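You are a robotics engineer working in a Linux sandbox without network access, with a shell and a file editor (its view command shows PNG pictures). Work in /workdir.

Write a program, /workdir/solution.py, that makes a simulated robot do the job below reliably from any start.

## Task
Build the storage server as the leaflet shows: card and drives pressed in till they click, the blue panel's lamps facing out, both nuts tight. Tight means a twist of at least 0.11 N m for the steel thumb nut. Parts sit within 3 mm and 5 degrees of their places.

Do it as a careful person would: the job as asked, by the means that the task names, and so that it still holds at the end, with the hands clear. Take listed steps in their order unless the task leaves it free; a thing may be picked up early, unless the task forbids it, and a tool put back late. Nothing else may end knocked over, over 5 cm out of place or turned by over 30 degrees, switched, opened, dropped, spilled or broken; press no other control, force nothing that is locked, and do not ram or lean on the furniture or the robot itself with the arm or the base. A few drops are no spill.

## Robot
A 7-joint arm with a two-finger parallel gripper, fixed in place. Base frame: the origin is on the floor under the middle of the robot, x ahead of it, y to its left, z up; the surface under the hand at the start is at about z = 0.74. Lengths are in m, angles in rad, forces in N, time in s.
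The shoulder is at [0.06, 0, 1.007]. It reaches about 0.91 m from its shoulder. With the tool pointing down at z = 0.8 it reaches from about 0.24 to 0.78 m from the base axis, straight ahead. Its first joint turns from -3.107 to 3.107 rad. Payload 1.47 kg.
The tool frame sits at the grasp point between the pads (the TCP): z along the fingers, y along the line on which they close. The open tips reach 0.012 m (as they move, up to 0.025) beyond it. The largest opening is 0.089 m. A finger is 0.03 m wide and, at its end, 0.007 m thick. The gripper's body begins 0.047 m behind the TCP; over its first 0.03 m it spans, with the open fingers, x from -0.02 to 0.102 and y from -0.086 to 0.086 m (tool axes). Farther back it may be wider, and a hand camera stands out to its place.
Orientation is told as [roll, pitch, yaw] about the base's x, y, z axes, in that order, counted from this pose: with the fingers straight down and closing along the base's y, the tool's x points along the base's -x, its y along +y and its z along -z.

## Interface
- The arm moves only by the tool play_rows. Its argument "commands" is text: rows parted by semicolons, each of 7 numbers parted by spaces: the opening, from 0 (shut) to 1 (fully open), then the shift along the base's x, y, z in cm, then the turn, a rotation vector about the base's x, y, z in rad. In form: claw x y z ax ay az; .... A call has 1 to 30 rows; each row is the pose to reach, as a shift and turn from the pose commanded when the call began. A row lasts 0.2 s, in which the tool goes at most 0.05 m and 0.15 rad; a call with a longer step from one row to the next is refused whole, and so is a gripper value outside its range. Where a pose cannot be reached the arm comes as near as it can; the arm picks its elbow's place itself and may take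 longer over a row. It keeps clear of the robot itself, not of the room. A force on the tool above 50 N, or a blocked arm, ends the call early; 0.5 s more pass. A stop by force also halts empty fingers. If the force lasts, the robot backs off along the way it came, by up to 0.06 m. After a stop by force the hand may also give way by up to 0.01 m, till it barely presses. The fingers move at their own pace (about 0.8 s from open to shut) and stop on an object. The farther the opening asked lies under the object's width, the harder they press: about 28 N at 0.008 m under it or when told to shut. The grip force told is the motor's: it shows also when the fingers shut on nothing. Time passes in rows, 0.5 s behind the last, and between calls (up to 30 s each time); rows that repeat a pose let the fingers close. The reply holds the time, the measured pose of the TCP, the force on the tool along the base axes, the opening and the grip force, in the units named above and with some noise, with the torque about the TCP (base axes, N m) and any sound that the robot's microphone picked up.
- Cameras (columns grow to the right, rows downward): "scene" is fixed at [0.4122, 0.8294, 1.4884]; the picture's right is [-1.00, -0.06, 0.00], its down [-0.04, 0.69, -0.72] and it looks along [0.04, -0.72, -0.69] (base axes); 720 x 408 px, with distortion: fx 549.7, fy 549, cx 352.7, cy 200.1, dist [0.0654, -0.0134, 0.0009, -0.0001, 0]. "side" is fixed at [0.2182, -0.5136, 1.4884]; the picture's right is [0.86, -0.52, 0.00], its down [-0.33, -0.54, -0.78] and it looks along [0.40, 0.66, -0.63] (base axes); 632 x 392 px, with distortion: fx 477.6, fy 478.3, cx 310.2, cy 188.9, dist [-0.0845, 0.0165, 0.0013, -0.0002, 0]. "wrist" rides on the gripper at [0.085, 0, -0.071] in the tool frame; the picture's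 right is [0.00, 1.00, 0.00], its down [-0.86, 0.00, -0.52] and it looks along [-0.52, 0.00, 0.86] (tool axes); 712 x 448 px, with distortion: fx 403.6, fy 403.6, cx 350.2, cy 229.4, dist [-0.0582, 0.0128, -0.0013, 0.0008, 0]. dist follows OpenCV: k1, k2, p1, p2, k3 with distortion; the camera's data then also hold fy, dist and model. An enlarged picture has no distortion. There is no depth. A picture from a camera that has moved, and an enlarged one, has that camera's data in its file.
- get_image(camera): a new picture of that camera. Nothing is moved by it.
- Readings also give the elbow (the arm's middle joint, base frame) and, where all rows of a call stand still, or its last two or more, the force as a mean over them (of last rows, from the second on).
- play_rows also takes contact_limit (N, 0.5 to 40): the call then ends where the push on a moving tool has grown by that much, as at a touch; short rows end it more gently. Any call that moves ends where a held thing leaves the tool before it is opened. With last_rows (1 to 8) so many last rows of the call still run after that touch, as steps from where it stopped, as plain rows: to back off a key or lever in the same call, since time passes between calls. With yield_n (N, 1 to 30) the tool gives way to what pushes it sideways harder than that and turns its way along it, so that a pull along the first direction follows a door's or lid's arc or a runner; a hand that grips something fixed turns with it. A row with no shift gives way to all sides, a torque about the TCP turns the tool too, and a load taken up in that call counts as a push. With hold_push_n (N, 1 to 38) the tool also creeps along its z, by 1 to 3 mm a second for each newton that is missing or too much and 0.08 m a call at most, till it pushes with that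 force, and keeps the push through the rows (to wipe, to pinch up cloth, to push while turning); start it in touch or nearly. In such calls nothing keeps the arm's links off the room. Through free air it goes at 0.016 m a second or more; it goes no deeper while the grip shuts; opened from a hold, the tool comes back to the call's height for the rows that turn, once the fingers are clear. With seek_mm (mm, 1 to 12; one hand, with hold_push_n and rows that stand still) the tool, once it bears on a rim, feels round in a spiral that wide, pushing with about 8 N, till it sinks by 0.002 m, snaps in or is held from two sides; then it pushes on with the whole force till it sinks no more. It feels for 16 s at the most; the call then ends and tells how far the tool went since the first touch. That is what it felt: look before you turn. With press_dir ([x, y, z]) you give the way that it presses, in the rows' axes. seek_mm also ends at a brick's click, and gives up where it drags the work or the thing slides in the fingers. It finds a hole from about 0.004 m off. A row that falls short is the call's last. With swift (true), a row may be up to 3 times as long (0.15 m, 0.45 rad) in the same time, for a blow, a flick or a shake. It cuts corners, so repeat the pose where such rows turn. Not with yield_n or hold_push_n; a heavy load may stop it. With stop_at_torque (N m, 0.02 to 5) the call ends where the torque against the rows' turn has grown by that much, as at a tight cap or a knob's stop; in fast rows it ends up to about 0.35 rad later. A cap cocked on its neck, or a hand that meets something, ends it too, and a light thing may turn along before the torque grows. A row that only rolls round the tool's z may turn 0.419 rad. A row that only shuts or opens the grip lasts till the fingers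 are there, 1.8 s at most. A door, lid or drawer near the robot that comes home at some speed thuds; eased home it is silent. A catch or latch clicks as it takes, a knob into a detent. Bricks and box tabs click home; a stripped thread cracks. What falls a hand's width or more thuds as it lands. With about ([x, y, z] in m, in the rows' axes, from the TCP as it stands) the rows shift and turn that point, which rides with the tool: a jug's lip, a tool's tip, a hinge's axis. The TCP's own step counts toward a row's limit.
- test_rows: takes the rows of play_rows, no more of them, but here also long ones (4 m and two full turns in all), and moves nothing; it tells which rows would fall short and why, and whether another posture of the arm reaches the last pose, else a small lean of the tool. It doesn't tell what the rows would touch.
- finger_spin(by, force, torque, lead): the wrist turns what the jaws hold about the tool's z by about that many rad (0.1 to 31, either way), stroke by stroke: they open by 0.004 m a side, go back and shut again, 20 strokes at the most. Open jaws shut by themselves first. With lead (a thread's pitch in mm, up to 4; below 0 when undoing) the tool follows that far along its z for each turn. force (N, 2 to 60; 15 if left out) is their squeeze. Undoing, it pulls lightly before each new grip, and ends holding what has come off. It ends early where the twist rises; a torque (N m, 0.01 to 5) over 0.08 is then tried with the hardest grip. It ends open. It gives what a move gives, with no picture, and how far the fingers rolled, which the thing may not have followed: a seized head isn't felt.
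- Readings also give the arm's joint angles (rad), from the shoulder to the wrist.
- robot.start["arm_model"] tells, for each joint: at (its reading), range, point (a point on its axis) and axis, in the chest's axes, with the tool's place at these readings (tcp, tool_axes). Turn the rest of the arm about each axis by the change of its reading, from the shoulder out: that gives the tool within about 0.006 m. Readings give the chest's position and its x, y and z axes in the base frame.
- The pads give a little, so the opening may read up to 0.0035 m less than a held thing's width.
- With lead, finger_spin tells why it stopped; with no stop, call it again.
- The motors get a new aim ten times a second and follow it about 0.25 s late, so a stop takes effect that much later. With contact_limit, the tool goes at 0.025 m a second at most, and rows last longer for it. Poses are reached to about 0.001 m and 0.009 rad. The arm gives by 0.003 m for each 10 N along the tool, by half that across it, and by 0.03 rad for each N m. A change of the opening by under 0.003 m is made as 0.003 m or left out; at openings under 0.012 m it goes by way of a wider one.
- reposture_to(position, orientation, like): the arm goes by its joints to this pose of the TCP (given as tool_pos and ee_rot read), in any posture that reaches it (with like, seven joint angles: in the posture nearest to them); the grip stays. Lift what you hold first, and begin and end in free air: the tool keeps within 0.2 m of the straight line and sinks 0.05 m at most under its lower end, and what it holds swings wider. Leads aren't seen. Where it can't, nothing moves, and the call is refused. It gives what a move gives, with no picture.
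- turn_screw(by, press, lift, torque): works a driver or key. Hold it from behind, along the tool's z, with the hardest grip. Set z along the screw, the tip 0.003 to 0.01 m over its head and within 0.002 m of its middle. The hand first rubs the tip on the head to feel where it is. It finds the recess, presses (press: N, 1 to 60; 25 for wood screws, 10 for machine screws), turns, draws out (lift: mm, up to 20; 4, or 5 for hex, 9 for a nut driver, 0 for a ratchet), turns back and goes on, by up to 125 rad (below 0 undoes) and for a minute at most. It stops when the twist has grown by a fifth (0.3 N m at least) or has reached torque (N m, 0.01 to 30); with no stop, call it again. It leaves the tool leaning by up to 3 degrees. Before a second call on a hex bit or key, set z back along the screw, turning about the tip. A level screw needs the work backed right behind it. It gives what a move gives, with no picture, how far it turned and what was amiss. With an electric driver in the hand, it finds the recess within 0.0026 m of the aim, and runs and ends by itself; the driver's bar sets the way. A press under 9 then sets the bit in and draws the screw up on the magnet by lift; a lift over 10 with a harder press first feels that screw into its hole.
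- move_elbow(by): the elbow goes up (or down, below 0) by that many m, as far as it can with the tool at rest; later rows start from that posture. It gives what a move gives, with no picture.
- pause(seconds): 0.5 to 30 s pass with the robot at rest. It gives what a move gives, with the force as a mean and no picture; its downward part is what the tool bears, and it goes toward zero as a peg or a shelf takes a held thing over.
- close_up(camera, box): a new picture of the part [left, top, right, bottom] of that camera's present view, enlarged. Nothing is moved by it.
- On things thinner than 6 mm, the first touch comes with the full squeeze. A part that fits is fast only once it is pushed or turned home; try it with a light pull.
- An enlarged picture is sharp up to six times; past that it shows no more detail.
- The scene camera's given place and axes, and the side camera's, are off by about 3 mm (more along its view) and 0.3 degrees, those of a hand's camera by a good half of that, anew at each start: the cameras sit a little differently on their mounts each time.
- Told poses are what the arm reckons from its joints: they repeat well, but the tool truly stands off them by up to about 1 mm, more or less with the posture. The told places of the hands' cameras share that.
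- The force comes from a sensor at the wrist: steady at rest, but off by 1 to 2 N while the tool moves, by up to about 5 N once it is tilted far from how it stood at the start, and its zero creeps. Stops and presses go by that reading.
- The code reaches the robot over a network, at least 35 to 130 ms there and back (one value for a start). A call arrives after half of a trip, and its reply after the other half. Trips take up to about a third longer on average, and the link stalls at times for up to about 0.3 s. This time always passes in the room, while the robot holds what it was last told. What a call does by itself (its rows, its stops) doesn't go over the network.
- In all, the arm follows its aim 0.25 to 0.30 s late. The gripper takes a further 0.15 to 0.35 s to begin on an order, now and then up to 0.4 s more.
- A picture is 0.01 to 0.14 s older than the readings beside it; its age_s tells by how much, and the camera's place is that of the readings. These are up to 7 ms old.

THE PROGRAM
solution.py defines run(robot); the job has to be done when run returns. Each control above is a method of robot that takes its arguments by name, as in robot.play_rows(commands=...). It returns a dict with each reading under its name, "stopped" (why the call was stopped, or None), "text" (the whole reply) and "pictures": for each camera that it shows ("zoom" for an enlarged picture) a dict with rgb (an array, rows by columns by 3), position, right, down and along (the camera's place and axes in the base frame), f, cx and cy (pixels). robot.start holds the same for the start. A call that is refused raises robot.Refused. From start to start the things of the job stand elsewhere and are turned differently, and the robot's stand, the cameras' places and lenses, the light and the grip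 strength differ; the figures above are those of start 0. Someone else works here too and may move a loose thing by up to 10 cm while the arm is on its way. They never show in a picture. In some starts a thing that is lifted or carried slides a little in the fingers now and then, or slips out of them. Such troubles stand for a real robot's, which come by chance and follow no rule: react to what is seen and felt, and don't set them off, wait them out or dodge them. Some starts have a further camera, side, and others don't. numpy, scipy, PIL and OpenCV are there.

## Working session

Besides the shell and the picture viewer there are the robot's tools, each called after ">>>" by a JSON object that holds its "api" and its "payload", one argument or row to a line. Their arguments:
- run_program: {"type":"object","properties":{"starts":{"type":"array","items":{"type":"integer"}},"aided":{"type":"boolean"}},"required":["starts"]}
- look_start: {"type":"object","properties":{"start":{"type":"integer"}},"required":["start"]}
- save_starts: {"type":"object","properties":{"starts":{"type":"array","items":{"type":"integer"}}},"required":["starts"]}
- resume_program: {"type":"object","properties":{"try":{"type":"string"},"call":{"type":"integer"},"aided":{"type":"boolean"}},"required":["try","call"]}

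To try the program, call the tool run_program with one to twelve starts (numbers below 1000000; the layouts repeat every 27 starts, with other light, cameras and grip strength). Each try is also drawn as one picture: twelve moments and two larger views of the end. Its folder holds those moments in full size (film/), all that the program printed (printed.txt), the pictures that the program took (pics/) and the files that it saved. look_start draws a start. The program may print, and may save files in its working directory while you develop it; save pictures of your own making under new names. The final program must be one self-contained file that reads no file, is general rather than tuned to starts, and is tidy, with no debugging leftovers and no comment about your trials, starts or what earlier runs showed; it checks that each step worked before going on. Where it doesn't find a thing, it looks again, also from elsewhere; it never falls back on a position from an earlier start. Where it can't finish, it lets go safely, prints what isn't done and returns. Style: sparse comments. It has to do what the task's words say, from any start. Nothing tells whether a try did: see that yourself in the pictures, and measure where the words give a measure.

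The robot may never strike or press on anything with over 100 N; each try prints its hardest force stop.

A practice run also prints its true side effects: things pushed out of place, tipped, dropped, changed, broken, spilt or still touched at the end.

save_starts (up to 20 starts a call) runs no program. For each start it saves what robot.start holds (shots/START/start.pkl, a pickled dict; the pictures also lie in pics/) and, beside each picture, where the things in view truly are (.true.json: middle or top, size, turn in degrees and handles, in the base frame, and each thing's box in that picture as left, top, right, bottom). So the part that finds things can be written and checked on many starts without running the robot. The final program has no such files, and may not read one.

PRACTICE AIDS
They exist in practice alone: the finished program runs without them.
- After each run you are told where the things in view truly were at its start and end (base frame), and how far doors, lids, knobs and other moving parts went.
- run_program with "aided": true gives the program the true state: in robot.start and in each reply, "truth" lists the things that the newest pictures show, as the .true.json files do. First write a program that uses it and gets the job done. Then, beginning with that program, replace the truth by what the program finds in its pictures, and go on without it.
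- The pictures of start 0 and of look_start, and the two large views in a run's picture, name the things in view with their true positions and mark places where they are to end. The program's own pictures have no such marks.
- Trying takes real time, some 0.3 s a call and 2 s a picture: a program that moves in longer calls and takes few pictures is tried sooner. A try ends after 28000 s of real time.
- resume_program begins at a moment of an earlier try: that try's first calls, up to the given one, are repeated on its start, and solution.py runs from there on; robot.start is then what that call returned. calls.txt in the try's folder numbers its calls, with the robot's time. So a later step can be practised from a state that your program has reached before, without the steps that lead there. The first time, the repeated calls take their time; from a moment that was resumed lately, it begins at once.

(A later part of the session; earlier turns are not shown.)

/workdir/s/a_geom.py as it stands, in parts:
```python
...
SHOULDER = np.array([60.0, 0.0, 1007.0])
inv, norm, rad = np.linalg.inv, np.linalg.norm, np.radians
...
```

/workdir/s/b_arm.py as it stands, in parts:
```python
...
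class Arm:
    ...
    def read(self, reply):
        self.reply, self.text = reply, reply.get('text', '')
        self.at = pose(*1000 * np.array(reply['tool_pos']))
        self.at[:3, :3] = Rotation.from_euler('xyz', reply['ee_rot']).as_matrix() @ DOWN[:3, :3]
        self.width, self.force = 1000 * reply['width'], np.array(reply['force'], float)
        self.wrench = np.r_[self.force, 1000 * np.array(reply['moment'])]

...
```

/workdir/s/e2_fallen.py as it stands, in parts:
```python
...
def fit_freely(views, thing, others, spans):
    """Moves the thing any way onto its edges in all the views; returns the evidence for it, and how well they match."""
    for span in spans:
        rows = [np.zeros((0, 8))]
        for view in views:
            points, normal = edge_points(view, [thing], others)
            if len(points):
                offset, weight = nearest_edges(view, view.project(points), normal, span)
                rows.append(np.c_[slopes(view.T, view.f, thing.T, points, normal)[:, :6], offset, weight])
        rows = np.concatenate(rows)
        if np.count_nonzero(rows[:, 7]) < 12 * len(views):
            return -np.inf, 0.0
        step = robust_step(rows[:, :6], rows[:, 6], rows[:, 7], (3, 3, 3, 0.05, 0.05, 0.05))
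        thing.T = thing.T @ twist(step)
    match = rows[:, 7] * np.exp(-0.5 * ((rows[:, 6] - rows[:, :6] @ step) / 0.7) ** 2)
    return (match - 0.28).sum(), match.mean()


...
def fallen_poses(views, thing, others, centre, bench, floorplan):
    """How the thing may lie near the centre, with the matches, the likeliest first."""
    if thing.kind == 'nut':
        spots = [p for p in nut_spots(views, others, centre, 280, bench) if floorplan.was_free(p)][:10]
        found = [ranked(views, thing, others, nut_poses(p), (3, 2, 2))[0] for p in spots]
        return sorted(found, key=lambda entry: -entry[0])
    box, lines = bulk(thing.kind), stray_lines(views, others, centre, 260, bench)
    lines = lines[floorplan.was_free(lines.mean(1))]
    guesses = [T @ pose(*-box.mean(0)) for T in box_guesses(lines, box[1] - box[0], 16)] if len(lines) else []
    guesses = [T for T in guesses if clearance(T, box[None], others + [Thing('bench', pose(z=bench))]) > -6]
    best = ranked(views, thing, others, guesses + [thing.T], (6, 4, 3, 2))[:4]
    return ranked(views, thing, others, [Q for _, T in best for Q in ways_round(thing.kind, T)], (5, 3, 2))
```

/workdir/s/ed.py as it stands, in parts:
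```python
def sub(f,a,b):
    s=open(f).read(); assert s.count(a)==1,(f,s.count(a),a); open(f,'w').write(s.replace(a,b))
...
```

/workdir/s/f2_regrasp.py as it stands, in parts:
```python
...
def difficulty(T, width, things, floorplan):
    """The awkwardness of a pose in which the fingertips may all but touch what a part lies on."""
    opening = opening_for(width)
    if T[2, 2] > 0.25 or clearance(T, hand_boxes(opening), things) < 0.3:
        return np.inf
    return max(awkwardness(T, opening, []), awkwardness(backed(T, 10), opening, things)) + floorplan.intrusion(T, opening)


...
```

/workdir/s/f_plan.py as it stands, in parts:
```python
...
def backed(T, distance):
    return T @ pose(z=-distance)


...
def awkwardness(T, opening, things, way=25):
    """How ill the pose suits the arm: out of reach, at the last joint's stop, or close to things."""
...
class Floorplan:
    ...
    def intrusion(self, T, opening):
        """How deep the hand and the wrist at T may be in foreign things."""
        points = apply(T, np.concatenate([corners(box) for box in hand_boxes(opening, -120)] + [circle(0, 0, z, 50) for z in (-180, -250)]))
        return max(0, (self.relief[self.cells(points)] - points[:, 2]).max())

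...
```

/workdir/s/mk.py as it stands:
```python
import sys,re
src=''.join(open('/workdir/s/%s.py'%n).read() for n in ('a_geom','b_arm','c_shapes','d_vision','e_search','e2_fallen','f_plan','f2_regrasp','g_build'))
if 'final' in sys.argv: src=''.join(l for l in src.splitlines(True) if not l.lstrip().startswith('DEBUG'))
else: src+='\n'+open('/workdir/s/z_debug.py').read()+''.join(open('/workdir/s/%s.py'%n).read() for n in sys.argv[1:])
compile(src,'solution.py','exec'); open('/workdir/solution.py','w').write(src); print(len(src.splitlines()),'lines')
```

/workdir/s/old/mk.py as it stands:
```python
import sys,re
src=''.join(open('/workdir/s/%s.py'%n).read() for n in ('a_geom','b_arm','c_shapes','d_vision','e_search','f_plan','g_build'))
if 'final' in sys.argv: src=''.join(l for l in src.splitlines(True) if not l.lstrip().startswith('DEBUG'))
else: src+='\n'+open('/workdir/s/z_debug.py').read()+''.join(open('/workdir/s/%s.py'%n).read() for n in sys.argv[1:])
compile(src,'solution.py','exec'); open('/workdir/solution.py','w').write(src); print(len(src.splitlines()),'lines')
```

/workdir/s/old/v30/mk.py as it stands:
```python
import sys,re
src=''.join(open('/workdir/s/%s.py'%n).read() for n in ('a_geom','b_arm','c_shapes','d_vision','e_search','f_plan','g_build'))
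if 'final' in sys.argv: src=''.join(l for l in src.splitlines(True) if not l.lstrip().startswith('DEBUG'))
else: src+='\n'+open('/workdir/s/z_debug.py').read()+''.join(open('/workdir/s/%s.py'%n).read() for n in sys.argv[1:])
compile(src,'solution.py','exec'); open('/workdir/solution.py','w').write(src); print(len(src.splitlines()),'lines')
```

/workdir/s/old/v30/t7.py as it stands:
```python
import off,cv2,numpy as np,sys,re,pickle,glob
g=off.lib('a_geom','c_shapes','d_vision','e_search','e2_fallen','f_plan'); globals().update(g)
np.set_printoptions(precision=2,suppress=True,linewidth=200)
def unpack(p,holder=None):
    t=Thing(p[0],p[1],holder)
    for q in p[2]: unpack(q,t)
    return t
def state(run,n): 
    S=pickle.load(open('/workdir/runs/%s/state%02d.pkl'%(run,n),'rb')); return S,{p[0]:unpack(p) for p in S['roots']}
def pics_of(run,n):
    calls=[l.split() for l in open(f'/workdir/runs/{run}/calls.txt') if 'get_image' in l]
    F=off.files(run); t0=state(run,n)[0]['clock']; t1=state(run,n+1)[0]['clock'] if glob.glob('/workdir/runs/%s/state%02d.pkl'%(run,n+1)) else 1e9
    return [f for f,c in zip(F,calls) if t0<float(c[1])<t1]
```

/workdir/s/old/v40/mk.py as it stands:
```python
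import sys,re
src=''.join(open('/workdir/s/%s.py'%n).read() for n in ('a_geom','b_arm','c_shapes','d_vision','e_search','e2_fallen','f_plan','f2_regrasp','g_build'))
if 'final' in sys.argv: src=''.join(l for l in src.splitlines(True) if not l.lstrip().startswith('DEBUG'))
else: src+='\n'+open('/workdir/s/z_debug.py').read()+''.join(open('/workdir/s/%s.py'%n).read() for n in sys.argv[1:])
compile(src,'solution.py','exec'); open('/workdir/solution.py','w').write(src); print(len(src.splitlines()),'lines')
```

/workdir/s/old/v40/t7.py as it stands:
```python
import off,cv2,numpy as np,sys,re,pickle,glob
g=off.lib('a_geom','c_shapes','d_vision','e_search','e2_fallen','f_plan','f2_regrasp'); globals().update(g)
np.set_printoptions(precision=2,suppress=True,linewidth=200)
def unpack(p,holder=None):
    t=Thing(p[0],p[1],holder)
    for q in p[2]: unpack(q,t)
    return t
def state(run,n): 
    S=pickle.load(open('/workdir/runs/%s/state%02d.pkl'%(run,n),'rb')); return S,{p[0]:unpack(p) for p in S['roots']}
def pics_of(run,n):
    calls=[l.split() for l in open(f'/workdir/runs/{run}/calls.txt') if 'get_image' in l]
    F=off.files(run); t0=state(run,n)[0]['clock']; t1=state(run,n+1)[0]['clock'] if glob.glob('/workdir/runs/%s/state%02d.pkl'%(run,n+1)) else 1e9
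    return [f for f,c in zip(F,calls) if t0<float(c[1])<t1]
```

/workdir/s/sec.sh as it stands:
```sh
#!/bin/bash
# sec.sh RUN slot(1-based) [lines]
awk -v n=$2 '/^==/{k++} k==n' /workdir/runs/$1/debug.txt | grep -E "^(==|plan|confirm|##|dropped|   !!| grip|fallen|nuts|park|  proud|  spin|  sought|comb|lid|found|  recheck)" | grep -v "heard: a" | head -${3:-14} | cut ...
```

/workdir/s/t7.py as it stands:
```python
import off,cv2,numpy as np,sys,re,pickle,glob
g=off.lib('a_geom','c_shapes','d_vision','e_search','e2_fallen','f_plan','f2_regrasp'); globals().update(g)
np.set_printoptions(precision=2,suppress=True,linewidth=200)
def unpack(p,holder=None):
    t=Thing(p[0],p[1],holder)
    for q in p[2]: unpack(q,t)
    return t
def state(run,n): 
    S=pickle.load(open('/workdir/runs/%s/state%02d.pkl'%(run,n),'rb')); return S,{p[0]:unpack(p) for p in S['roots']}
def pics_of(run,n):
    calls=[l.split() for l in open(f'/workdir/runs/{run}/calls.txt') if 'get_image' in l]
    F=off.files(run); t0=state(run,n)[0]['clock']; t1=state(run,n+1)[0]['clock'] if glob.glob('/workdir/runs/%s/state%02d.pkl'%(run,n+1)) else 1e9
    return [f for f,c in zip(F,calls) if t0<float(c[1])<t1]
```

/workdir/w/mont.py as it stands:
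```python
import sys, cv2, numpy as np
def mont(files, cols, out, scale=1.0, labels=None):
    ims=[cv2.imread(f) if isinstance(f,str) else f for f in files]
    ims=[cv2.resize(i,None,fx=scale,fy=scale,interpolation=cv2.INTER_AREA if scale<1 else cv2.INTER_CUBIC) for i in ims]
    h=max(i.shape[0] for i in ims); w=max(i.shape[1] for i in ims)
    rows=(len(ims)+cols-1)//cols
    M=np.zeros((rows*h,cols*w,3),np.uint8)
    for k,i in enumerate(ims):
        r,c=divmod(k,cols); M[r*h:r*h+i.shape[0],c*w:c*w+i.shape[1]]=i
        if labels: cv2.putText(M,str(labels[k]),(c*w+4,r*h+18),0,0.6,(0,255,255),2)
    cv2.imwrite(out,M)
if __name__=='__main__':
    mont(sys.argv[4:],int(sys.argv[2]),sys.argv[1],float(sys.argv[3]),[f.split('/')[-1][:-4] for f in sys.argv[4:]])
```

```bash
cd /workdir; ls runs | tail -30; ls runs/041_start14 runs/041_start14/film; ls runs/041_start14/pics | tail -20; cat runs/041_start14/printed.txt | tail -30; cat s/t24.py s/t25.py
```

```text
033_start167
034_start181
035_start181
036_start180
037_start0
037_start1
037_start16
037_start19
037_start22
037_start5
037_start8
037_start9
038_start167
039_start13
039_start18
039_start4
039_start6
040_start10
040_start12
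040_start14
040_start2
040_start25
040_start3
041_start11
041_start12
041_start14
041_start15
041_start20
041_start25
041_start7
runs/041_start14:
calls.txt
debug.txt
film
film.png
located.pkl
pics
printed.txt
solution.py
state00.pkl
state01.pkl
state02.pkl
state03.pkl
state04.pkl
state05.pkl
state06.pkl
state07.pkl
state08.pkl
state09.pkl
state10.pkl
state11.pkl
state12.pkl
state13.pkl
state14.pkl

runs/041_start14/film:
00_0s.png
01_74s.png
02_148s.png
03_212s.png
04_329s.png
05_456s.png
06_742s.png
07_1026s.png
08_1268s.png
09_1528s.png
10_1922s.png
11_2199s.png
847_zoom.json
847_zoom.png
849_zoom.json
849_zoom.png
863_wrist.json
863_wrist.png
865_wrist.json
865_wrist.png
867_wrist.json
867_wrist.png
869_wrist.json
869_wrist.png
871_wrist.json
871_wrist.png
873_zoom.json
873_zoom.png
875_zoom.json
875_zoom.png
877_zoom.json
877_zoom.png
the comb slipped out of the fingers
OK comb
the lid slipped out of the fingers
the lid sticks; trying again
OK lid
the nut slipped out of the fingers
looking for the nut
OK nut
the nut could not be brought to a free spot
the nut slipped out of the fingers
missed the nut
FAILED the nut cannot be taken up as it lies
the server is built
END 15 2199.4
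exec(open('t7.py').read())
import time
def load(run,i):
    kind,T,roots,bench,fo,un,org=pickle.load(open('/workdir/runs/%s/located.pkl'%run,'rb'))[i]
    fp=Floorplan.__new__(Floorplan); fp.xy=grid(org+560,560,2.5); sh=fp.xy.shape[:2]
    fp.foreign,fp.unseen=[np.unpackbits(a)[:sh[0]*sh[1]].reshape(sh)>0 for a in (fo,un)]
    fp.relief=bench+np.minimum(4*cv2.distanceTransform(fp.foreign.astype(np.uint8),cv2.DIST_L2,3),300)
    t=Thing(kind,T); t.fallen=True
    return t,[x for p in roots for x in unpack(p).family()]+[Thing('bench',pose(z=bench))],fp,bench
g['DEBUG']=lambda *a:None
def topview(t,things,fp,half=130,s=2):
    im=np.full((2*half*s,2*half*s,3),255,np.uint8); c=t.middle[:2]
    B=[(apply(x.T,corners(b)),x is t) for x in things+[t] if x.kind!='bench' for b in x.shape.boxes]
    for P,me in sorted(B,key=lambda e:e[0][:,2].max()+1000*e[1]):
        v=int(np.clip(220-(P[:,2].max()-740)*1.4,0,255)); cv2.fillConvexPoly(im,cv2.convexHull((((P[:,:2]-c)*(1,-1)+half)*s).astype(np.int32)),(0,0,255) if me else (v,v,v))
    return im
if __name__=='__main__' or 1:
  if sys.argv[1:]:
    ims=[]
    for a in sys.argv[1:]:
        run,i=a.split(':'); t,things,fp,bench=load(run,int(i)); t0=time.time()
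        H=holds(t,things); Pl=sorted(turnovers(t,things,fp,bench),key=lambda p:p.cost)
        print(a,t.kind,t.T[2].round(2),'holds',len(H),'plans',[round(p.cost) if p.cost<1e9 else None for p in Pl[:3]],round(time.time()-t0,1)); ims.append(topview(t,things,fp))
    cv2.imwrite('m1.png',np.hstack(ims))
sys_argv=[]; import sys; sys.argv=sys.argv[:1]
exec(open('t24.py').read())
def vw(run,n):
    v=View(off.raw('/workdir/runs/%s/pics/%03d_zoom.png'%(run,n)),89); v.T=v.told@twist(off.mount(run)); return v
def zooms(run):
    "for each confirm line: its three zoom numbers and the middle found"
    Z=sorted(int(f.split('/')[-1].split('_')[0]) for f in glob.glob('/workdir/runs/%s/pics/*_zoom.png'%run)); out=[]; kind=None
    for l in open('/workdir/runs/%s/debug.txt'%run):
        if l.startswith('fallen'): kind=l.split()[1]
        if l.startswith('confirm'): out.append((kind,Z[3*len(out):3*len(out)+3],np.array(l.split('[')[-1].strip().strip(']').split(),float),l[8:46]))
    return out
CASES=[]
for run,near in (('040_start10',(222,-420)),('040_start10',(-2,-426)),('040_start25',(296,-481)),('040_start12',(623,136)),('040_start12',(532,68)),('040_start2',(492,224))):
    k,Z,p,l=[z for z in zooms(run) if z[0]=='nut' and norm(z[2][:2]-near)<4][0]; CASES.append((run,Z,p,l))
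def show():
  ims=[]
  for run,Z,p,l in CASES:
    views=[vw(run,n) for n in Z]; _,things,fp,bench=load(run,-1); things=things[:-1]; t=Thing('nut',pose()); t.fallen=True
    t0=time.time(); f=[refined(views,t,things,nut_poses(np.r_[p[:2],p[2]-8])+nut_poses(np.r_[p[:2],bench]))]; print(round(time.time()-t0,1),end=' '); t.T=f[0][1]; print(run,l,[round(float(m),2) for m,_ in f[:4]],t.T[2].round(2),[round(float(knurl(v,t.T,things))) for v in views]); col=[]
    for v in views:
        c=v.project(t.middle).round().astype(int); b=cv2.resize((255*(cv2.getRectSubPix(v.rgb,(84,84),(float(c[0]),float(c[1])))[:,:,::-1]/255.)**.7).astype(np.uint8),None,fx=3.6,fy=3.6,interpolation=cv2.INTER_CUBIC)
        P,n=edge_points(v,[t],things)
        for u,w in (v.project(P)-c+42)*3.6-.5: cv2.circle(b,(int(u),int(w)),1,(0,255,0),-1)
        col.append(b)
    ims.append(np.vstack(col))
  cv2.imwrite('m1.png',np.hstack(ims))
show()
```

```bash
cd /workdir; python3 w/mont.py w/m.png 3 0.7 runs/041_start14/pics/863_wrist.png runs/041_start14/pics/865_wrist.png runs/041_start14/pics/867_wrist.png runs/041_start14/pics/873_zoom.png runs/041_start14/pics/875_zoom.png runs/041_start14/pics/877_zoom.png
```

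```text
(no output)
```

View /workdir/w/m.png

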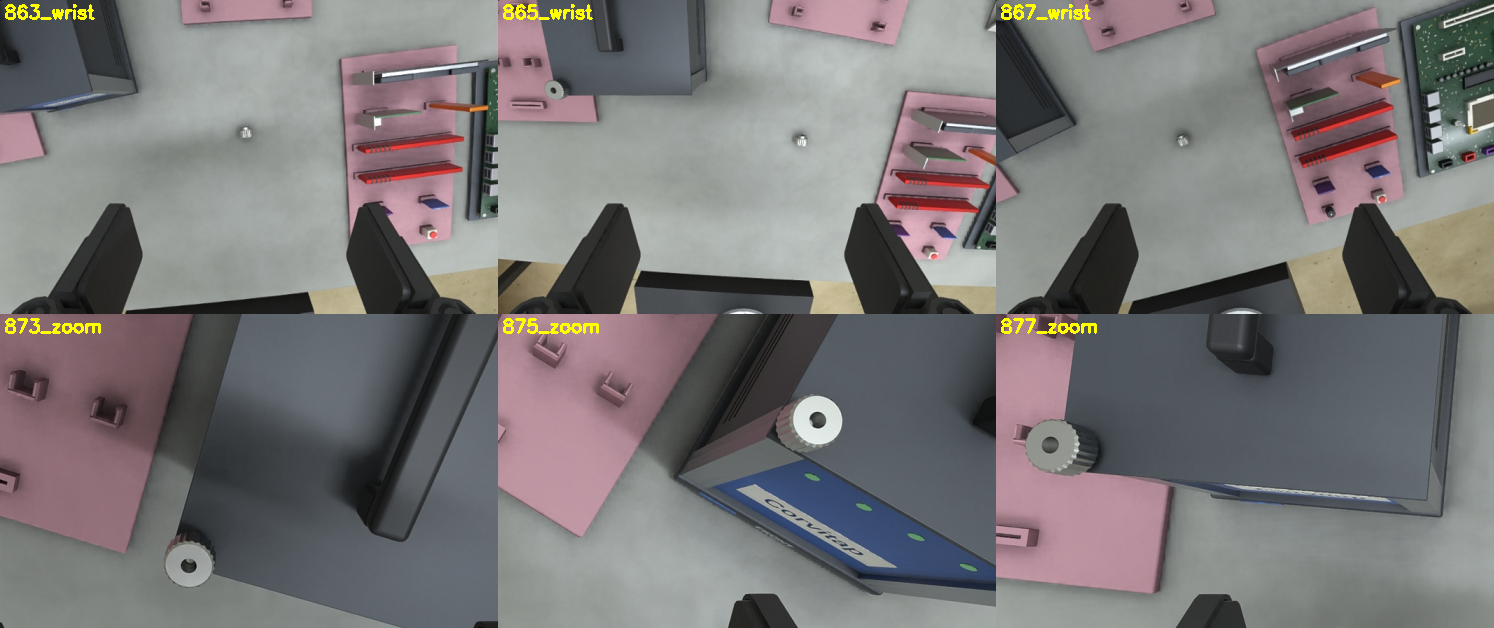

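```bash
cd /workdir/s; cat > /tmp/e.py <<'EOF'
exec(open('ed.py').read())
sub('e2_fallen.py',"return (match - 0.28).sum(), match.mean()","return (match - 0.28).sum(), match.sum() / max(len(match), 45 * len(views))")
sub('e2_fallen.py',"return sorted(found, key=lambda entry: -entry[0])\n    box","return sorted(found, key=lambda entry: norm(entry[1][:2, 3] - centre[:2]) / 3000 - entry[0])\n    box")
sub('f2_regrasp.py',"""    return max(awkwardness(T, opening, []), awkwardness(backed(T, 10), opening, things)) + floorplan.intrusion(T, opening)""",
"""    folded = max(0, 260 - norm(backed(T, 300)[:3, 3] - SHOULDER))
    return max(awkwardness(T, opening, []), awkwardness(backed(T, 10), opening, things)) + floorplan.intrusion(T, opening) + folded""")
EOF
cat ed.py; python3 /tmp/e.py; python3 t25.py; cd ..; s/sec.sh 041_start11 15 40 200; s/sec.sh 041_start25 13 40 200
```

```text
def sub(f,a,b):
    s=open(f).read(); assert s.count(a)==1,(f,s.count(a),a); open(f,'w').write(s.replace(a,b))
def cut(f,a,b,new):
    s=open(f).read(); i=s.index(a); j=s.index(b,i) if b else len(s); open(f,'w').write(s[:i]+new+s[j:])
A,B,C,D,E,P,G=[n+'.py' for n in ('a_geom','b_arm','c_shapes','d_vision','e_search','f_plan','g_build')]
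13.3 040_start10 [(0.45, ([-1.  , -0.  ,  0.08])), (0.4 [0.45] [ -1.    -0.01   0.07 747.28] [22, 25, 23]
10.9 040_start10 [(0.41, ([-1.  , -0.01, -0.01])), (0.4 [0.45] [ -1.     0.06   0.07 747.13] [23, 26, 22]
13.1 040_start25 [(0.33, ([-0.99,  0.01, -0.11])), (0.3 [0.34] [ -0.98   0.07   0.2  748.94] [16, -5, 2]
13.1 040_start12 [(0.29, ([-1.  , -0.  ,  0.03])), (0.2 [0.43] [ -0.97  -0.24   0.06 749.81] [16, 20, 0]
13.1 040_start12 [(0.31, ([-0.23, -0.01,  0.97])), (0.3 [0.48] [ -0.04  -0.01   1.   739.43] [0, 0, 0]
13.5 040_start2 [(0.59, ([-0.06,  0.02,  1.  ])), (0.5 [0.6] [ -0.07   0.01   1.   739.21] [0, 0, 0]
== nut 1436.9
 grip nut 17.7 28.0 [-0.4 -0.1  0. ] [-2.  2. -3.] [0.2 0.1 0.1] slack 298 [ 0.21 -0.95]
park nut [465. 155.]
   !! 1461.0 ['heard: thud', 'stopped in row 11: the held thing left the tool; the commanded pose is now the measured one'] [486. 152. 948.] w 0.0
## the nut slipped out of the fingers
fallen nut [488. 148. 740.] [(0.64, ([495., 144., 739.])), (0.09, ([635., 249., 753.])), (0.05, ([516., 434., 755.]))]
confirm 0.6 [-0.06  0.01  1.  ] [494.9 143.6 746.8]
 grip nut 17.9 27.9 [-0.1 -0.2 -0. ] [-2. -0.  1.] [0.2 0.3 0.3] slack 294 [ 0.02 -1.56]
park nut [465. 155.]
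   !! 1527.1 ['heard: thud', 'stopped in row 5: the held thing left the tool; the commanded pose is now the measured one'] [493. 145. 917.] w 0.0
## the nut slipped out of the fingers
fallen nut [495. 143. 740.] [(0.64, ([495., 145., 739.])), (0.06, ([495., 430., 755.])), (0.0, ([554., 114., 752.]))]
confirm 0.63 [-0.06  0.02  1.  ] [495.2 144.8 747.1]
 grip nut 17.7 28.0 [ 0.4 -0.2  0.6] [ 2.  2. -1.] [0.3 0.5 0.3] slack 302 [-0.03 -1.74]
park nut [465. 155.]
 grip nut 17.7 27.6 [-0.4  0.2 -0.4] [-0.  2.  4.] [0.8 0.5 0.6] slack 287 [0.16 1.74]
dropped nut row 7 of 27
## the nut slipped out of the fingers
fallen nut [494. 142. 740.] [(0.65, ([465., 155., 739.])), (0.05, ([501., 421., 761.])), (0.0, ([565., 176., 752.]))]
confirm 0.62 [0.08 0.   1.  ] [465.4 155.3 747. ]
 grip nut 17.9 28.1 [-0.3  0.4  0.3] [ 2.  5. -2.] [0.7 0.5 0.5] slack 287 [0.28 1.81]
  spin 1.0 ['chest axes: [[1.0, 0.0, 0.0], [0.0, 1.0, 0.0], [0.0, 0.0, 1.0]]', 'fingers rolled: 18.5', 'strokes: 7']
  spin 1.6 ['chest axes: [[1.0, 0.0, 0.0], [0.0, 1.0, 0.0], [0.0, 0.0, 1.0]]', 'fingers rolled: 15.882', 'strokes: 6']
  spin 1.9 ['fingers rolled: 3.822', 'strokes: 4', 'stopped: the twist at the wrist rose to the torque asked for']
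  proud 0.3
## the server is built
## END 15 1877.5
== lid 879.2
 grip lid 13.6 28.0 [ 0.3 -0.  -0.3] [-0. -2. -5.] [ 0.1 -0.3 -0.7] slack 255 [-0.61  1.04]
dropped lid row 11 of 30
## the lid slipped out of the fingers
## swing [  39. -491. 1030.] [  40. -491.  945.]
fallen lid [  40. -491.  739.] [(0.51, ([  35., -490.,  748.])), (0.51, ([  35., -490.,  748.])), (0.51, ([  35., -490.,  748.]))]
confirm 0.48 [-0.05  0.07  1.  ] [  33.4 -489.   761.6]
  recheck panel rack [0. 0.]
  recheck frame [0. 0.]
  recheck nut [0. 0.]
plan 13 13.6 tool [ 0.08 -0.04 -1.  ] (([  0. ,   0. ,   1. , 739.2]), [[0.0, 0.0, -1.0], [562.71, -285.81, 774.56]])
 grip lid 14.0 27.3 [-0.2 -0.  -0.3] [ 0. -1.  2.] [ 0.2  0.1 -0.5] slack 241 [0.36 1.09]
   !! 983.4 ['heard: thud', 'stopped in row 8: the held thing left the tool; the commanded pose is now the measured one'] [  57. -479.  997.] w 0.0
## the lid slipped out of the fingers
fallen lid [  59. -480.  739.] [(0.52, ([  33., -487.,  748.])), (0.52, ([  33., -487.,  748.])), (0.52, ([  33., -487.,  748.]))]
confirm 0.5 [-0.01  0.12  0.99] [  32.2 -485.3  761.3]
  recheck panel rack [0. 0.]
  recheck frame [0. 0.]
  recheck nut [0. 0.]
plan 13 13.6 tool [ 0.06 -0.1  -0.99] (([  0. ,   0. ,   1. , 739.2]), [[0.0, 0.0, -1.0], [562.71, -285.81, 774.56]])
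 grip lid 14.0 27.3 [0.2 0.6 0.2] [ 0. -1.  2.] [ 0.2  0.  -0.7] slack 260 [0.39 1.09]
## swing [ 529. -266. 1028.] [ 563. -286.  801.]
fallen lid [ 563. -286.  739.] [(0.62, ([ 563., -286.,  739.])), (0.62, ([ 563., -286.,  739.])), (0.62, ([ 563., -286.,  739.]))]
confirm 0.56 [ 0. -0.  1.] [ 562.4 -286.6  753.1]
 grip lid 13.6 28.4 [ 0.2  0.1 -0.1] [ 0.  0. -1.] [ 0.2 -0.3 -0.8] slack 143 [-0.02 -0.52]
  proud 0.2
```

```bash
cd /workdir/s; echo "({0,1,2,3},4,())" > drops.txt; python3 mk.py x_rec
```

```text
2115 lines
```

>>> {"api": "run_program", "payload": {
  "starts": [3,10,17,21,23,26]
}}

```text
start 3: the program ran to its end; ended at 1302 s after 520 calls; force stops 0; side effects: none; picture: runs/042_start3/film.png
truly, at the start (base frame, m): server frame middle [0.685, 0.091, 0.807], turned 177.0 degrees; server fan middle [0.686, 0.354, 0.788], turned -94.0 degrees; dust screen middle [0.68, 0.26, 0.796], turned -94.0 degrees; drive comb middle [0.514, 0.137, 0.748], turned -141.0 degrees; front panel middle [0.706, -0.127, 0.803], turned -93.0 degrees; vented panel middle [0.743, -0.129, 0.803], turned -93.0 degrees; side panel middle [0.78, -0.131, 0.803], turned -93.0 degrees; side panel middle [0.817, -0.133, 0.803], turned -93.0 degrees; server lid middle [0.591, -0.125, 0.754], turned 0.0 degrees; hard drive middle [0.587, 0.379, 0.798], turned -94.0 degrees; hard drive middle [0.584, 0.335, 0.798], turned -94.0 degrees; hard drive middle [0.582, 0.291, 0.798], turned -94.0 degrees; hard drive middle [0.579, 0.248, 0.798], turned -94.0 degrees; controller card middle [0.49, 0.319, 0.777], turned -94.0 degrees; steel thumb nut middle [0.536, 0.0, 0.747], turned -69.0 degrees; steel thumb nut middle [0.469, 0.04, 0.747], turned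 -147.0 degrees
truly, at the end (base frame, m): server frame middle [0.664, 0.092, 0.807], turned 177.0 degrees; server fan middle [0.662, 0.045, 0.792], turned 177.0 degrees; dust screen middle [0.66, 0.026, 0.8], turned 177.0 degrees; drive comb middle [0.514, 0.137, 0.748], turned -141.0 degrees; front panel middle [0.706, -0.127, 0.803], turned -93.0 degrees; vented panel middle [0.743, -0.129, 0.803], turned -93.0 degrees; side panel middle [0.78, -0.131, 0.803], turned -93.0 degrees; side panel middle [0.817, -0.133, 0.803], turned -93.0 degrees; server lid middle [0.591, -0.125, 0.754], turned 0.0 degrees; hard drive middle [0.572, 0.379, 0.798], turned -94.0 degrees; hard drive middle [0.569, 0.335, 0.798], turned -94.0 degrees; hard drive middle [0.566, 0.291, 0.798], turned -94.0 degrees; hard drive middle [0.7, 0.096, 0.806], turned 177.0 degrees; controller card middle [0.667, 0.155, 0.784], turned 177.0 degrees; steel thumb nut middle [0.535, 0.0, 0.747], turned -69.0 degrees; steel thumb nut middle [0.469, 0.04, 0.747], turned -147.0 degrees
the fan slipped out of the fingers
missed the fan
OK fan
the screen slipped out of the fingers
OK screen
the card slipped out of the fingers
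OK card
the drive slipped out of the fingers
the drive could not be brought to a free spot
the drive slipped out of the fingers
the drive sticks; trying again
OK drive
the server is built
END 4 1302.0

start 10: the program ran to its end; ended at 778 s after 314 calls; force stops 0; side effects: none; picture: runs/042_start10/film.png
truly, at the start (base frame, m): server frame middle [0.208, -0.564, 0.807], turned 171.0 degrees; server fan middle [0.447, -0.681, 0.788], turned -179.0 degrees; dust screen middle [0.353, -0.682, 0.796], turned -179.0 degrees; drive comb middle [0.151, -0.282, 0.748], turned -49.0 degrees; front panel middle [-0.015, -0.612, 0.803], turned 180.0 degrees; vented panel middle [-0.015, -0.649, 0.803], turned 180.0 degrees; side panel middle [-0.015, -0.686, 0.803], turned -180.0 degrees; side panel middle [-0.015, -0.723, 0.803], turned 180.0 degrees; server lid middle [-0.008, -0.417, 0.754], turned -25.0 degrees; hard drive middle [0.465, -0.58, 0.798], turned -179.0 degrees; hard drive middle [0.421, -0.581, 0.798], turned -179.0 degrees; hard drive middle [0.377, -0.581, 0.798], turned -179.0 degrees; hard drive middle [0.333, -0.582, 0.798], turned -179.0 degrees; controller card middle [0.398, -0.487, 0.777], turned -179.0 degrees; steel thumb nut middle [0.1, -0.64, 0.747], turned -41.0 degrees; steel thumb nut middle [0.01, -0.567, 0.747], turned 7.0 degrees
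truly, at the end (base frame, m): server frame middle [0.208, -0.564, 0.807], turned 171.0 degrees; server fan middle [0.201, -0.61, 0.792], turned 171.0 degrees; dust screen middle [0.197, -0.628, 0.8], turned 171.0 degrees; drive comb middle [0.151, -0.282, 0.748], turned -49.0 degrees; front panel middle [-0.015, -0.612, 0.803], turned 180.0 degrees; vented panel middle [-0.015, -0.649, 0.803], turned 180.0 degrees; side panel middle [-0.015, -0.686, 0.803], turned -180.0 degrees; side panel middle [-0.015, -0.723, 0.803], turned 180.0 degrees; server lid middle [-0.008, -0.417, 0.754], turned -25.0 degrees; hard drive middle [0.466, -0.538, 0.798], turned -180.0 degrees; hard drive middle [0.422, -0.539, 0.798], turned -180.0 degrees; hard drive middle [0.378, -0.539, 0.798], turned -180.0 degrees; hard drive middle [0.244, -0.563, 0.806], turned 171.0 degrees; controller card middle [0.217, -0.501, 0.784], turned 171.0 degrees; steel thumb nut middle [0.1, -0.64, 0.747], turned -41.0 degrees; steel thumb nut middle [0.01, -0.567, 0.747], turned 7.0 degrees
the fan slipped out of the fingers
OK fan
the screen slipped out of the fingers
OK screen
the card slipped out of the fingers
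OK card
the drive slipped out of the fingers
OK drive
the server is built
END 4 778.4

start 17: the program ran to its end; ended at 1250 s after 450 calls; force stops 0; side effects: none; picture: runs/042_start17/film.png
truly, at the start (base frame, m): server frame middle [0.661, 0.209, 0.807], turned 94.0 degrees; server fan middle [0.634, 0.477, 0.788], turned -90.0 degrees; dust screen middle [0.635, 0.383, 0.796], turned -90.0 degrees; drive comb middle [0.387, 0.182, 0.748], turned -112.0 degrees; front panel middle [0.593, -0.001, 0.803], turned -86.0 degrees; vented panel middle [0.63, 0.002, 0.803], turned -86.0 degrees; side panel middle [0.667, 0.005, 0.803], turned -86.0 degrees; side panel middle [0.704, 0.008, 0.803], turned -86.0 degrees; server lid middle [0.415, -0.047, 0.754], turned 98.0 degrees; hard drive middle [0.534, 0.495, 0.798], turned -90.0 degrees; hard drive middle [0.534, 0.451, 0.798], turned -90.0 degrees; hard drive middle [0.534, 0.407, 0.798], turned -90.0 degrees; hard drive middle [0.535, 0.363, 0.798], turned -90.0 degrees; controller card middle [0.441, 0.429, 0.777], turned -90.0 degrees; steel thumb nut middle [0.514, 0.206, 0.747], turned 28.0 degrees; steel thumb nut middle [0.543, 0.307, 0.747], turned 95.0 degrees
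truly, at the end (base frame, m): server frame middle [0.619, 0.193, 0.807], turned 94.0 degrees; server fan middle [0.573, 0.191, 0.792], turned -77.0 degrees; dust screen middle [0.514, 0.291, 0.747], turned -78.0 degrees; drive comb middle [0.387, 0.182, 0.748], turned -112.0 degrees; front panel middle [0.593, -0.001, 0.803], turned -86.0 degrees; vented panel middle [0.63, 0.002, 0.803], turned -86.0 degrees; side panel middle [0.667, 0.005, 0.803], turned -86.0 degrees; side panel middle [0.704, 0.008, 0.803], turned -86.0 degrees; server lid middle [0.415, -0.047, 0.754], turned 98.0 degrees; hard drive middle [0.498, 0.476, 0.798], turned -90.0 degrees; hard drive middle [0.498, 0.432, 0.798], turned -91.0 degrees; hard drive middle [0.497, 0.388, 0.798], turned -90.0 degrees; hard drive middle [0.628, 0.158, 0.806], turned 94.0 degrees; controller card middle [0.683, 0.197, 0.784], turned 94.0 degrees; steel thumb nut middle [0.453, 0.207, 0.747], turned -151.0 degrees; steel thumb nut middle [0.45, 0.245, 0.747], turned -97.0 degrees
looking for the nut
the fan slipped out of the fingers
OK fan
the screen slipped out of the fingers
FAILED the screen cannot be taken up as it lies
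the card slipped out of the fingers
OK card
the drive slipped out of the fingers
OK drive
the server is built
END 4 1250.0

start 21: the program ran to its end; ended at 781 s after 317 calls; force stops 0; side effects: none; picture: runs/042_start21/film.png
truly, at the start (base frame, m): server frame middle [0.705, 0.087, 0.807], turned -83.0 degrees; server fan middle [0.703, 0.357, 0.788], turned -81.0 degrees; dust screen middle [0.717, 0.264, 0.796], turned -81.0 degrees; drive comb middle [0.48, 0.06, 0.748], turned 8.0 degrees; front panel middle [0.702, -0.126, 0.803], turned -90.0 degrees; vented panel middle [0.739, -0.126, 0.803], turned -90.0 degrees; side panel middle [0.776, -0.126, 0.803], turned -90.0 degrees; side panel middle [0.813, -0.126, 0.803], turned -90.0 degrees; server lid middle [0.584, -0.101, 0.754], turned 6.0 degrees; hard drive middle [0.601, 0.361, 0.798], turned -81.0 degrees; hard drive middle [0.608, 0.317, 0.798], turned -81.0 degrees; hard drive middle [0.614, 0.274, 0.798], turned -81.0 degrees; hard drive middle [0.621, 0.23, 0.798], turned -81.0 degrees; controller card middle [0.518, 0.281, 0.777], turned -81.0 degrees; steel thumb nut middle [0.573, 0.044, 0.747], turned 61.0 degrees; steel thumb nut middle [0.528, 0.107, 0.747], turned -86.0 degrees
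truly, at the end (base frame, m): server frame middle [0.644, 0.093, 0.807], turned -83.0 degrees; server fan middle [0.69, 0.099, 0.792], turned 104.0 degrees; dust screen middle [0.794, 0.036, 0.741], turned -176.0 degrees; drive comb middle [0.48, 0.06, 0.748], turned 8.0 degrees; front panel middle [0.702, -0.126, 0.803], turned -90.0 degrees; vented panel middle [0.739, -0.126, 0.803], turned -90.0 degrees; side panel middle [0.776, -0.126, 0.803], turned -90.0 degrees; side panel middle [0.813, -0.126, 0.803], turned -90.0 degrees; server lid middle [0.584, -0.101, 0.754], turned 6.0 degrees; hard drive middle [0.572, 0.354, 0.798], turned -83.0 degrees; hard drive middle [0.578, 0.311, 0.798], turned -83.0 degrees; hard drive middle [0.583, 0.267, 0.798], turned -83.0 degrees; hard drive middle [0.633, 0.128, 0.806], turned -83.0 degrees; controller card middle [0.581, 0.085, 0.784], turned -83.0 degrees; steel thumb nut middle [0.532, 0.027, 0.747], turned 22.0 degrees; steel thumb nut middle [0.528, 0.107, 0.747], turned -86.0 degrees
the fan slipped out of the fingers
OK fan
the screen slipped out of the fingers
FAILED the screen cannot be taken up as it lies
the card slipped out of the fingers
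OK card
the drive slipped out of the fingers
OK drive
the server is built
END 4 781.0

start 23: the program ran to its end; ended at 1266 s after 478 calls; force stops 0; side effects: none; picture: runs/042_start23/film.png
truly, at the start (base frame, m): server frame middle [0.688, 0.137, 0.807], turned -3.0 degrees; server fan middle [0.696, 0.406, 0.788], turned -88.0 degrees; dust screen middle [0.699, 0.312, 0.796], turned -88.0 degrees; drive comb middle [0.533, 0.21, 0.748], turned 16.0 degrees; front panel middle [0.623, -0.096, 0.803], turned -89.0 degrees; vented panel middle [0.66, -0.095, 0.803], turned -89.0 degrees; side panel middle [0.697, -0.094, 0.803], turned -89.0 degrees; side panel middle [0.734, -0.093, 0.803], turned -89.0 degrees; server lid middle [0.377, -0.035, 0.754], turned -86.0 degrees; hard drive middle [0.595, 0.421, 0.798], turned -88.0 degrees; hard drive middle [0.596, 0.377, 0.798], turned -88.0 degrees; hard drive middle [0.598, 0.333, 0.798], turned -88.0 degrees; hard drive middle [0.6, 0.289, 0.798], turned -88.0 degrees; controller card middle [0.504, 0.352, 0.777], turned -88.0 degrees; steel thumb nut middle [0.473, 0.098, 0.747], turned 31.0 degrees; steel thumb nut middle [0.564, 0.063, 0.747], turned 106.0 degrees
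truly, at the end (base frame, m): server frame middle [0.657, 0.124, 0.807], turned -4.0 degrees; server fan middle [0.661, 0.171, 0.792], turned 177.0 degrees; dust screen middle [0.662, 0.19, 0.8], turned -4.0 degrees; drive comb middle [0.534, 0.226, 0.754], turned 18.0 degrees; front panel middle [0.623, -0.096, 0.803], turned -89.0 degrees; vented panel middle [0.66, -0.095, 0.803], turned -89.0 degrees; side panel middle [0.697, -0.094, 0.803], turned -89.0 degrees; side panel middle [0.734, -0.093, 0.803], turned -89.0 degrees; server lid middle [0.377, -0.035, 0.754], turned -86.0 degrees; hard drive middle [0.414, 0.177, 0.802], turned 7.0 degrees; hard drive middle [0.457, 0.182, 0.808], turned 7.0 degrees; hard drive middle [0.5, 0.188, 0.815], turned 7.0 degrees; hard drive middle [0.621, 0.12, 0.806], turned -4.0 degrees; controller card middle [0.653, 0.065, 0.784], turned -4.0 degrees; steel thumb nut middle [0.387, 0.08, 0.748], turned -89.0 degrees; steel thumb nut middle [0.501, 0.065, 0.748], turned 61.0 degrees
looking for the nut
the fan slipped out of the fingers
OK fan
the screen slipped out of the fingers
missed the screen
OK screen
the card slipped out of the fingers
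OK card
the drive slipped out of the fingers
OK drive
the server is built
END 4 1266.3

start 26: the program ran to its end; ended at 1019 s after 417 calls; force stops 0; side effects: none; picture: runs/042_start26/film.png
truly, at the start (base frame, m): server frame middle [0.245, -0.628, 0.807], turned 86.0 degrees; server fan middle [0.497, -0.642, 0.788], turned 175.0 degrees; dust screen middle [0.404, -0.634, 0.796], turned 175.0 degrees; drive comb middle [0.183, -0.309, 0.748], turned 22.0 degrees; front panel middle [0.052, -0.604, 0.803], turned 179.0 degrees; vented panel middle [0.051, -0.641, 0.803], turned 179.0 degrees; side panel middle [0.051, -0.678, 0.803], turned 179.0 degrees; side panel middle [0.05, -0.715, 0.803], turned 179.0 degrees; server lid middle [0.036, -0.449, 0.754], turned -86.0 degrees; hard drive middle [0.525, -0.544, 0.798], turned 175.0 degrees; hard drive middle [0.481, -0.54, 0.798], turned 175.0 degrees; hard drive middle [0.437, -0.536, 0.798], turned 175.0 degrees; hard drive middle [0.393, -0.532, 0.798], turned 175.0 degrees; controller card middle [0.467, -0.445, 0.777], turned 175.0 degrees; steel thumb nut middle [0.126, -0.553, 0.747], turned -11.0 degrees; steel thumb nut middle [0.272, -0.468, 0.747], turned -124.0 degrees
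truly, at the end (base frame, m): server frame middle [0.245, -0.577, 0.807], turned 86.0 degrees; server fan middle [0.198, -0.574, 0.792], turned -93.0 degrees; dust screen middle [0.179, -0.572, 0.8], turned 86.0 degrees; drive comb middle [0.183, -0.309, 0.748], turned 22.0 degrees; front panel middle [0.052, -0.604, 0.803], turned 179.0 degrees; vented panel middle [0.051, -0.641, 0.803], turned 179.0 degrees; side panel middle [0.051, -0.678, 0.803], turned 179.0 degrees; side panel middle [0.05, -0.715, 0.803], turned 179.0 degrees; server lid middle [0.036, -0.449, 0.754], turned -86.0 degrees; hard drive middle [0.523, -0.503, 0.798], turned 174.0 degrees; hard drive middle [0.48, -0.498, 0.798], turned 174.0 degrees; hard drive middle [0.435, -0.494, 0.798], turned 174.0 degrees; hard drive middle [0.248, -0.614, 0.806], turned 86.0 degrees; controller card middle [0.308, -0.582, 0.784], turned 86.0 degrees; steel thumb nut middle [0.126, -0.553, 0.747], turned -11.0 degrees; steel thumb nut middle [0.272, -0.468, 0.747], turned -124.0 degrees
the fan slipped out of the fingers
missed the fan
OK fan
the screen slipped out of the fingers
OK screen
the card slipped out of the fingers
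OK card
the drive slipped out of the fingers
OK drive
the server is built
END 4 1019.2
```

```bash
cd /workdir; for r in 17 21 23 26; do echo "--- $r"; s/sec.sh 042_start$r 1 30 210; done
```

```text
--- 17
== fan 181.7
 grip nut 17.7 27.9 [ 0.1  0.  -0.4] [ 2. -0. -0.] [ 0.6 -0.1  0.6] slack 149 [0.1  1.93]
park nut [452. 247.]
 grip drive 9.2 28.1 [ 0.6  0.2 -0.2] [-0. -5. -3.] [0.2 0.2 0.5] slack 117 [0.19 0.72]
 grip fan 15.0 27.8 [ 0.  -0.2 -1.4] [-2. -2.  1.] [0.3 0.  0.5] slack 13 [ 0.37 -0.73]
dropped fan row 11 of 35
## the fan slipped out of the fingers
fallen fan [592. 382. 739.] [(0.64, ([611., 432., 754.])), (0.64, ([611., 432., 754.])), (0.64, ([611., 432., 754.]))]
confirm 0.52 [ 0.01 -0.96  0.27] [604.7 469.3 765.7]
  recheck drive rack [0. 0.]
plan 78 80.0 tool [-0.03  0.27 -0.96] (([  0. ,  -1. ,   0. , 746.6]), [[0.0, 0.0, -1.0], [318.82, 529.62, 756.43]])
 grip fan 79.9 27.0 [ 0.8 -0.4 -0.6] [-2.  2. -1.] [ 0.  -0.5  2.1] slack 17 [0.34 0.47]
fallen fan [295. 530. 739.] [(0.64, ([294., 489., 746.])), (0.64, ([294., 489., 746.])), (0.64, ([294., 489., 746.]))]
confirm 0.5 [ 0. -1. -0.] [294.1 529.  746.7]
  recheck drive rack [0. 0.]
plan 55 80.0 tool [-0.5  -0.   -0.87] (([  1. ,   0. ,   0. , 779.1]), [[0.43, 0.75, -0.5], [288.51, 518.68, 777.95]])
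 grip fan 79.9 25.4 [-0.9 -0.2 -0.1] [ 0.  1. -3.] [0.5 0.9 2. ] slack 80 [0.35 0.91]
## swing [ 298.  563. 1030.] [273. 491. 797.]
fallen fan [296. 531. 739.] [(0.52, ([330., 510., 779.])), (0.52, ([330., 510., 779.])), (0.52, ([330., 510., 779.]))]
confirm 0.44 [-0.  0. -1.] [295.8 529.6 778.7]
  recheck drive rack [0. 0.]
plan 57 15.0 tool [-0.43  0.25 -0.87] (([ -1. ,   0. ,   0. , 779.1]), [[0.43, 0.75, -0.5], [275.7, 499.42, 785.82]])
 grip fan 15.3 28.2 [-0.3 -0.   0.1] [-1.  1.  5.] [0.3 0.1 0.9] slack 141 [-0.13  1.05]
fallen fan [294. 530. 739.] [(0.51, ([273., 495., 779.])), (0.51, ([273., 495., 779.])), (0.51, ([273., 495., 779.]))]
confirm 0.48 [-1.  0. -0.] [292.6 529.2 778.8]
  recheck drive rack [0. 0.]
plan 17 15.0 tool [ 0.44  0.75 -0.5 ] (([  0. ,   0. ,   1. , 739.1]), [[-0.43, 0.25, -0.87], [299.95, 524.96, 814.77]])
 grip fan 15.0 28.0 [-0.5 -0.6 -0.1] [ 1. -1.  2.] [0.3 0.1 0.6] slack 314 [-0.07  0.07]
fallen fan [294. 528. 739.] [(0.5, ([296., 528., 739.])), (0.5, ([296., 528., 739.])), (0.5, ([296., 528., 739.]))]
confirm 0.44 [ 0. -0.  1.] [296.  527.5 778.8]
--- 21
== fan 149.3
## swing [ 527.  247. 1065.] [ 478.  221. 1065.]
 grip drive 9.3 20.7 [ 0.2 -0.2 -0.6] [-2. -2.  3.] [-0.8 -0.7  2. ] slack 108 [-0.05  0.22]
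 grip fan 15.4 20.7 [-0.2 -0.1  0.4] [-0. -2. -2.] [-0.1 -0.2  0.2] slack 12 [ 0.2  -1.12]
dropped fan row 6 of 19
## the fan slipped out of the fingers
fallen fan [676. 293. 739.] [(0.46, ([674., 350., 755.])), (0.46, ([674., 350., 755.])), (0.51, ([675., 335., 834.]))]
confirm 0.59 [ 0.98 -0.01 -0.18] [674.4 342.4 794.4]
  recheck drive rack [0. 0.]
plan 35 15.0 tool [-0.08  0.65 -0.76] (([  0. ,   0. ,   1. , 738.8]), [[0.0, 0.87, -0.5], [385.46, 427.0, 805.22]])
 grip fan 14.7 21.3 [-0.4 -0.2  0.5] [-5. -2.  2.] [ 2.1 -0.5 -1.6] slack 65 [ 0.38 -1.75]
fallen fan [385. 481. 739.] [(0.55, ([387., 480., 739.])), (0.55, ([387., 480., 739.])), (0.55, ([387., 480., 739.]))]
confirm 0.47 [0. 0. 1.] [386.8 480.2 779.7]
  recheck drive rack [0. 0.]
plan 4 15 tool [ 0. -0. -1.] None
 grip fan 15.4 21.0 [-0.1  0.   0.3] [1. 2. 0.] [-0.2 -0.6  0.1] slack 137 [ 0.72 -0.25]
  proud 0.3
--- 23
== fan 169.5
 grip drive 9.4 27.6 [-0.   0.2 -0. ] [ 4. -4.  3.] [0.4 0.  0.2] slack 103 [-0.33  0.32]
 grip fan 15.2 28.0 [0.4 0.2 0.2] [ 3. -2. -1.] [ 0.2  0.1 -0.1] slack 13 [-0.48  1.99]
dropped fan row 12 of 27
## the fan slipped out of the fingers
fallen fan [650. 291. 739.] [(0.53, ([696., 203., 809.])), (0.53, ([696., 203., 809.])), (0.52, ([696., 203., 809.]))]
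confirm 0.47 [0.   0.57 0.82] [687.1 223.6 776.9]
  recheck drive rack [0. 0.]
  recheck frame [0. 0.]
  recheck comb [0. 0.]
plan 22 15.0 tool [-0.23  0.53 -0.82] (([  0.,   0.,   1., 739.]), [[0.0, 0.0, -1.0], [291.45, 513.96, 805.92]])
 grip fan 15.2 28.3 [ 0.3 -0.6  0. ] [0. 4. 0.] [-0.1  0.7  0. ] slack 59 [-0.4  -0.69]
fallen fan [327. 514. 739.] [(0.53, ([329., 514., 739.])), (0.53, ([329., 514., 739.])), (0.53, ([329., 514., 739.]))]
confirm 0.53 [1. 0. 0.] [328.7 513.7 778.9]
plan 17 15.0 tool [-0.5  -0.   -0.87] (([  0.,   0.,   1., 739.]), [[0.75, -0.43, -0.5], [295.79, 529.08, 785.72]])
 grip fan 15.2 27.8 [-0.1 -0.8  0. ] [-4.  0.  0.] [ 0.  -0.7  0.1] slack 65 [-0.44  0.62]
## swing [ 264.  432. 1029.] [269. 545. 805.]
fallen fan [327. 511. 739.] [(0.51, ([326., 511., 739.])), (0.51, ([326., 511., 739.])), (0.51, ([326., 511., 739.]))]
confirm 0.51 [-0.  0.  1.] [326.2 510.7 779.5]
  recheck drive rack [0. 0.]
plan 4 15 tool [-0. -0. -1.] None
 grip fan 14.8 27.2 [ 0.2 -0.1 -0.2] [ 4. -2.  3.] [ 0.1 -0.2  0.7] slack 142 [-0.11 -1.57]
  proud 0.2
--- 26
== fan 116.3
 grip drive 9.4 23.7 [-0.6  0.2  0.2] [ 2. -0. -3.] [ 0.1  0.1 -0.5] slack 87 [0.36 0.8 ]
 grip fan 14.8 23.9 [ 0.1 -0.2  0.1] [0. 0. 0.] [ 0.1  0.6 -0.2] slack 12 [ 0.56 -0.63]
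dropped fan row 10 of 23
## the fan slipped out of the fingers
## swing [ 293. -486. 1028.] [ 331. -566.  987.]
fallen fan [ 331. -565.  739.] [(0.62, ([ 359., -603.,  753.])), (0.62, ([ 398., -643.,  748.])), (0.62, ([ 359., -603.,  753.]))]
confirm 0.55 [-0.02  0.99  0.15] [ 398.3 -603.9  753.1]
  recheck drive rack [0. 0.]
  recheck frame [ 0.7 -4.5]
plan 69 80.0 tool [ 0.02 -0.03 -1.  ] (([  0. ,   1. ,   0. , 746.3]), [[0.17, 0.0, -0.98], [573.5, -248.1, 757.38]])
 grip fan 80.0 22.9 [-0.5  0.2 -0.3] [ 0.  4. -2.] [0.3 0.3 0.2] slack 38 [-0.27  0.4 ]
fallen fan [ 575. -248.  739.] [(0.65, ([ 616., -248.,  747.])), (0.65, ([ 616., -248.,  747.])), (0.65, ([ 616., -248.,  747.]))]
confirm 0.53 [ 0.    1.   -0.01] [ 575.3 -248.1  746.9]
  recheck drive rack [0. 0.]
plan 18 80.0 tool [ 0.51 -0.   -0.86] (([  0. ,   0. ,   1. , 738.8]), [[0.75, -0.43, -0.5], [562.38, -240.54, 782.03]])
 grip fan 70.6 0.6 [-2.2 -0.9 -1.9] [-0. -8. -2.] [ 1.  -0.2  4.6] slack 249 [0.28 1.5 ]
## missed the fan
fallen fan [ 575. -248.  739.] [(0.61, ([ 690., -243.,  748.])), (0.61, ([ 690., -243.,  748.])), (0.61, ([ 690., -243.,  748.]))]
confirm 0.54 [-0.    1.   -0.01] [ 649.  -244.8  747.1]
plan 18 80.0 tool [ 0.77  0.02 -0.64] (([  0. ,   0. ,   1. , 738.8]), [[0.0, 0.64, -0.77], [575.46, -263.61, 776.84]])
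 grip fan 80.0 20.7 [ 0.2 -0.2 -1. ] [ 2. -3.  0.] [ 0.3 -0.1  0.5] slack 211 [ 0.1  -2.49]
fallen fan [ 575. -250.  739.] [(0.49, ([ 577., -250.,  739.])), (0.49, ([ 577., -250.,  739.])), (0.49, ([ 577., -250.,  739.]))]
confirm 0.49 [ 0. -0.  1.] [ 576.1 -250.2  778.8]
  recheck drive rack [0. 0.]
plan 4 15 tool [-0.  0. -1.] None
 grip fan 15.2 24.1 [0.7 0.1 0.4] [-1. -2.  1.] [ 0.3  0.5 -0.2] slack 144 [-0.16 -0.52]
  proud 0.5
```

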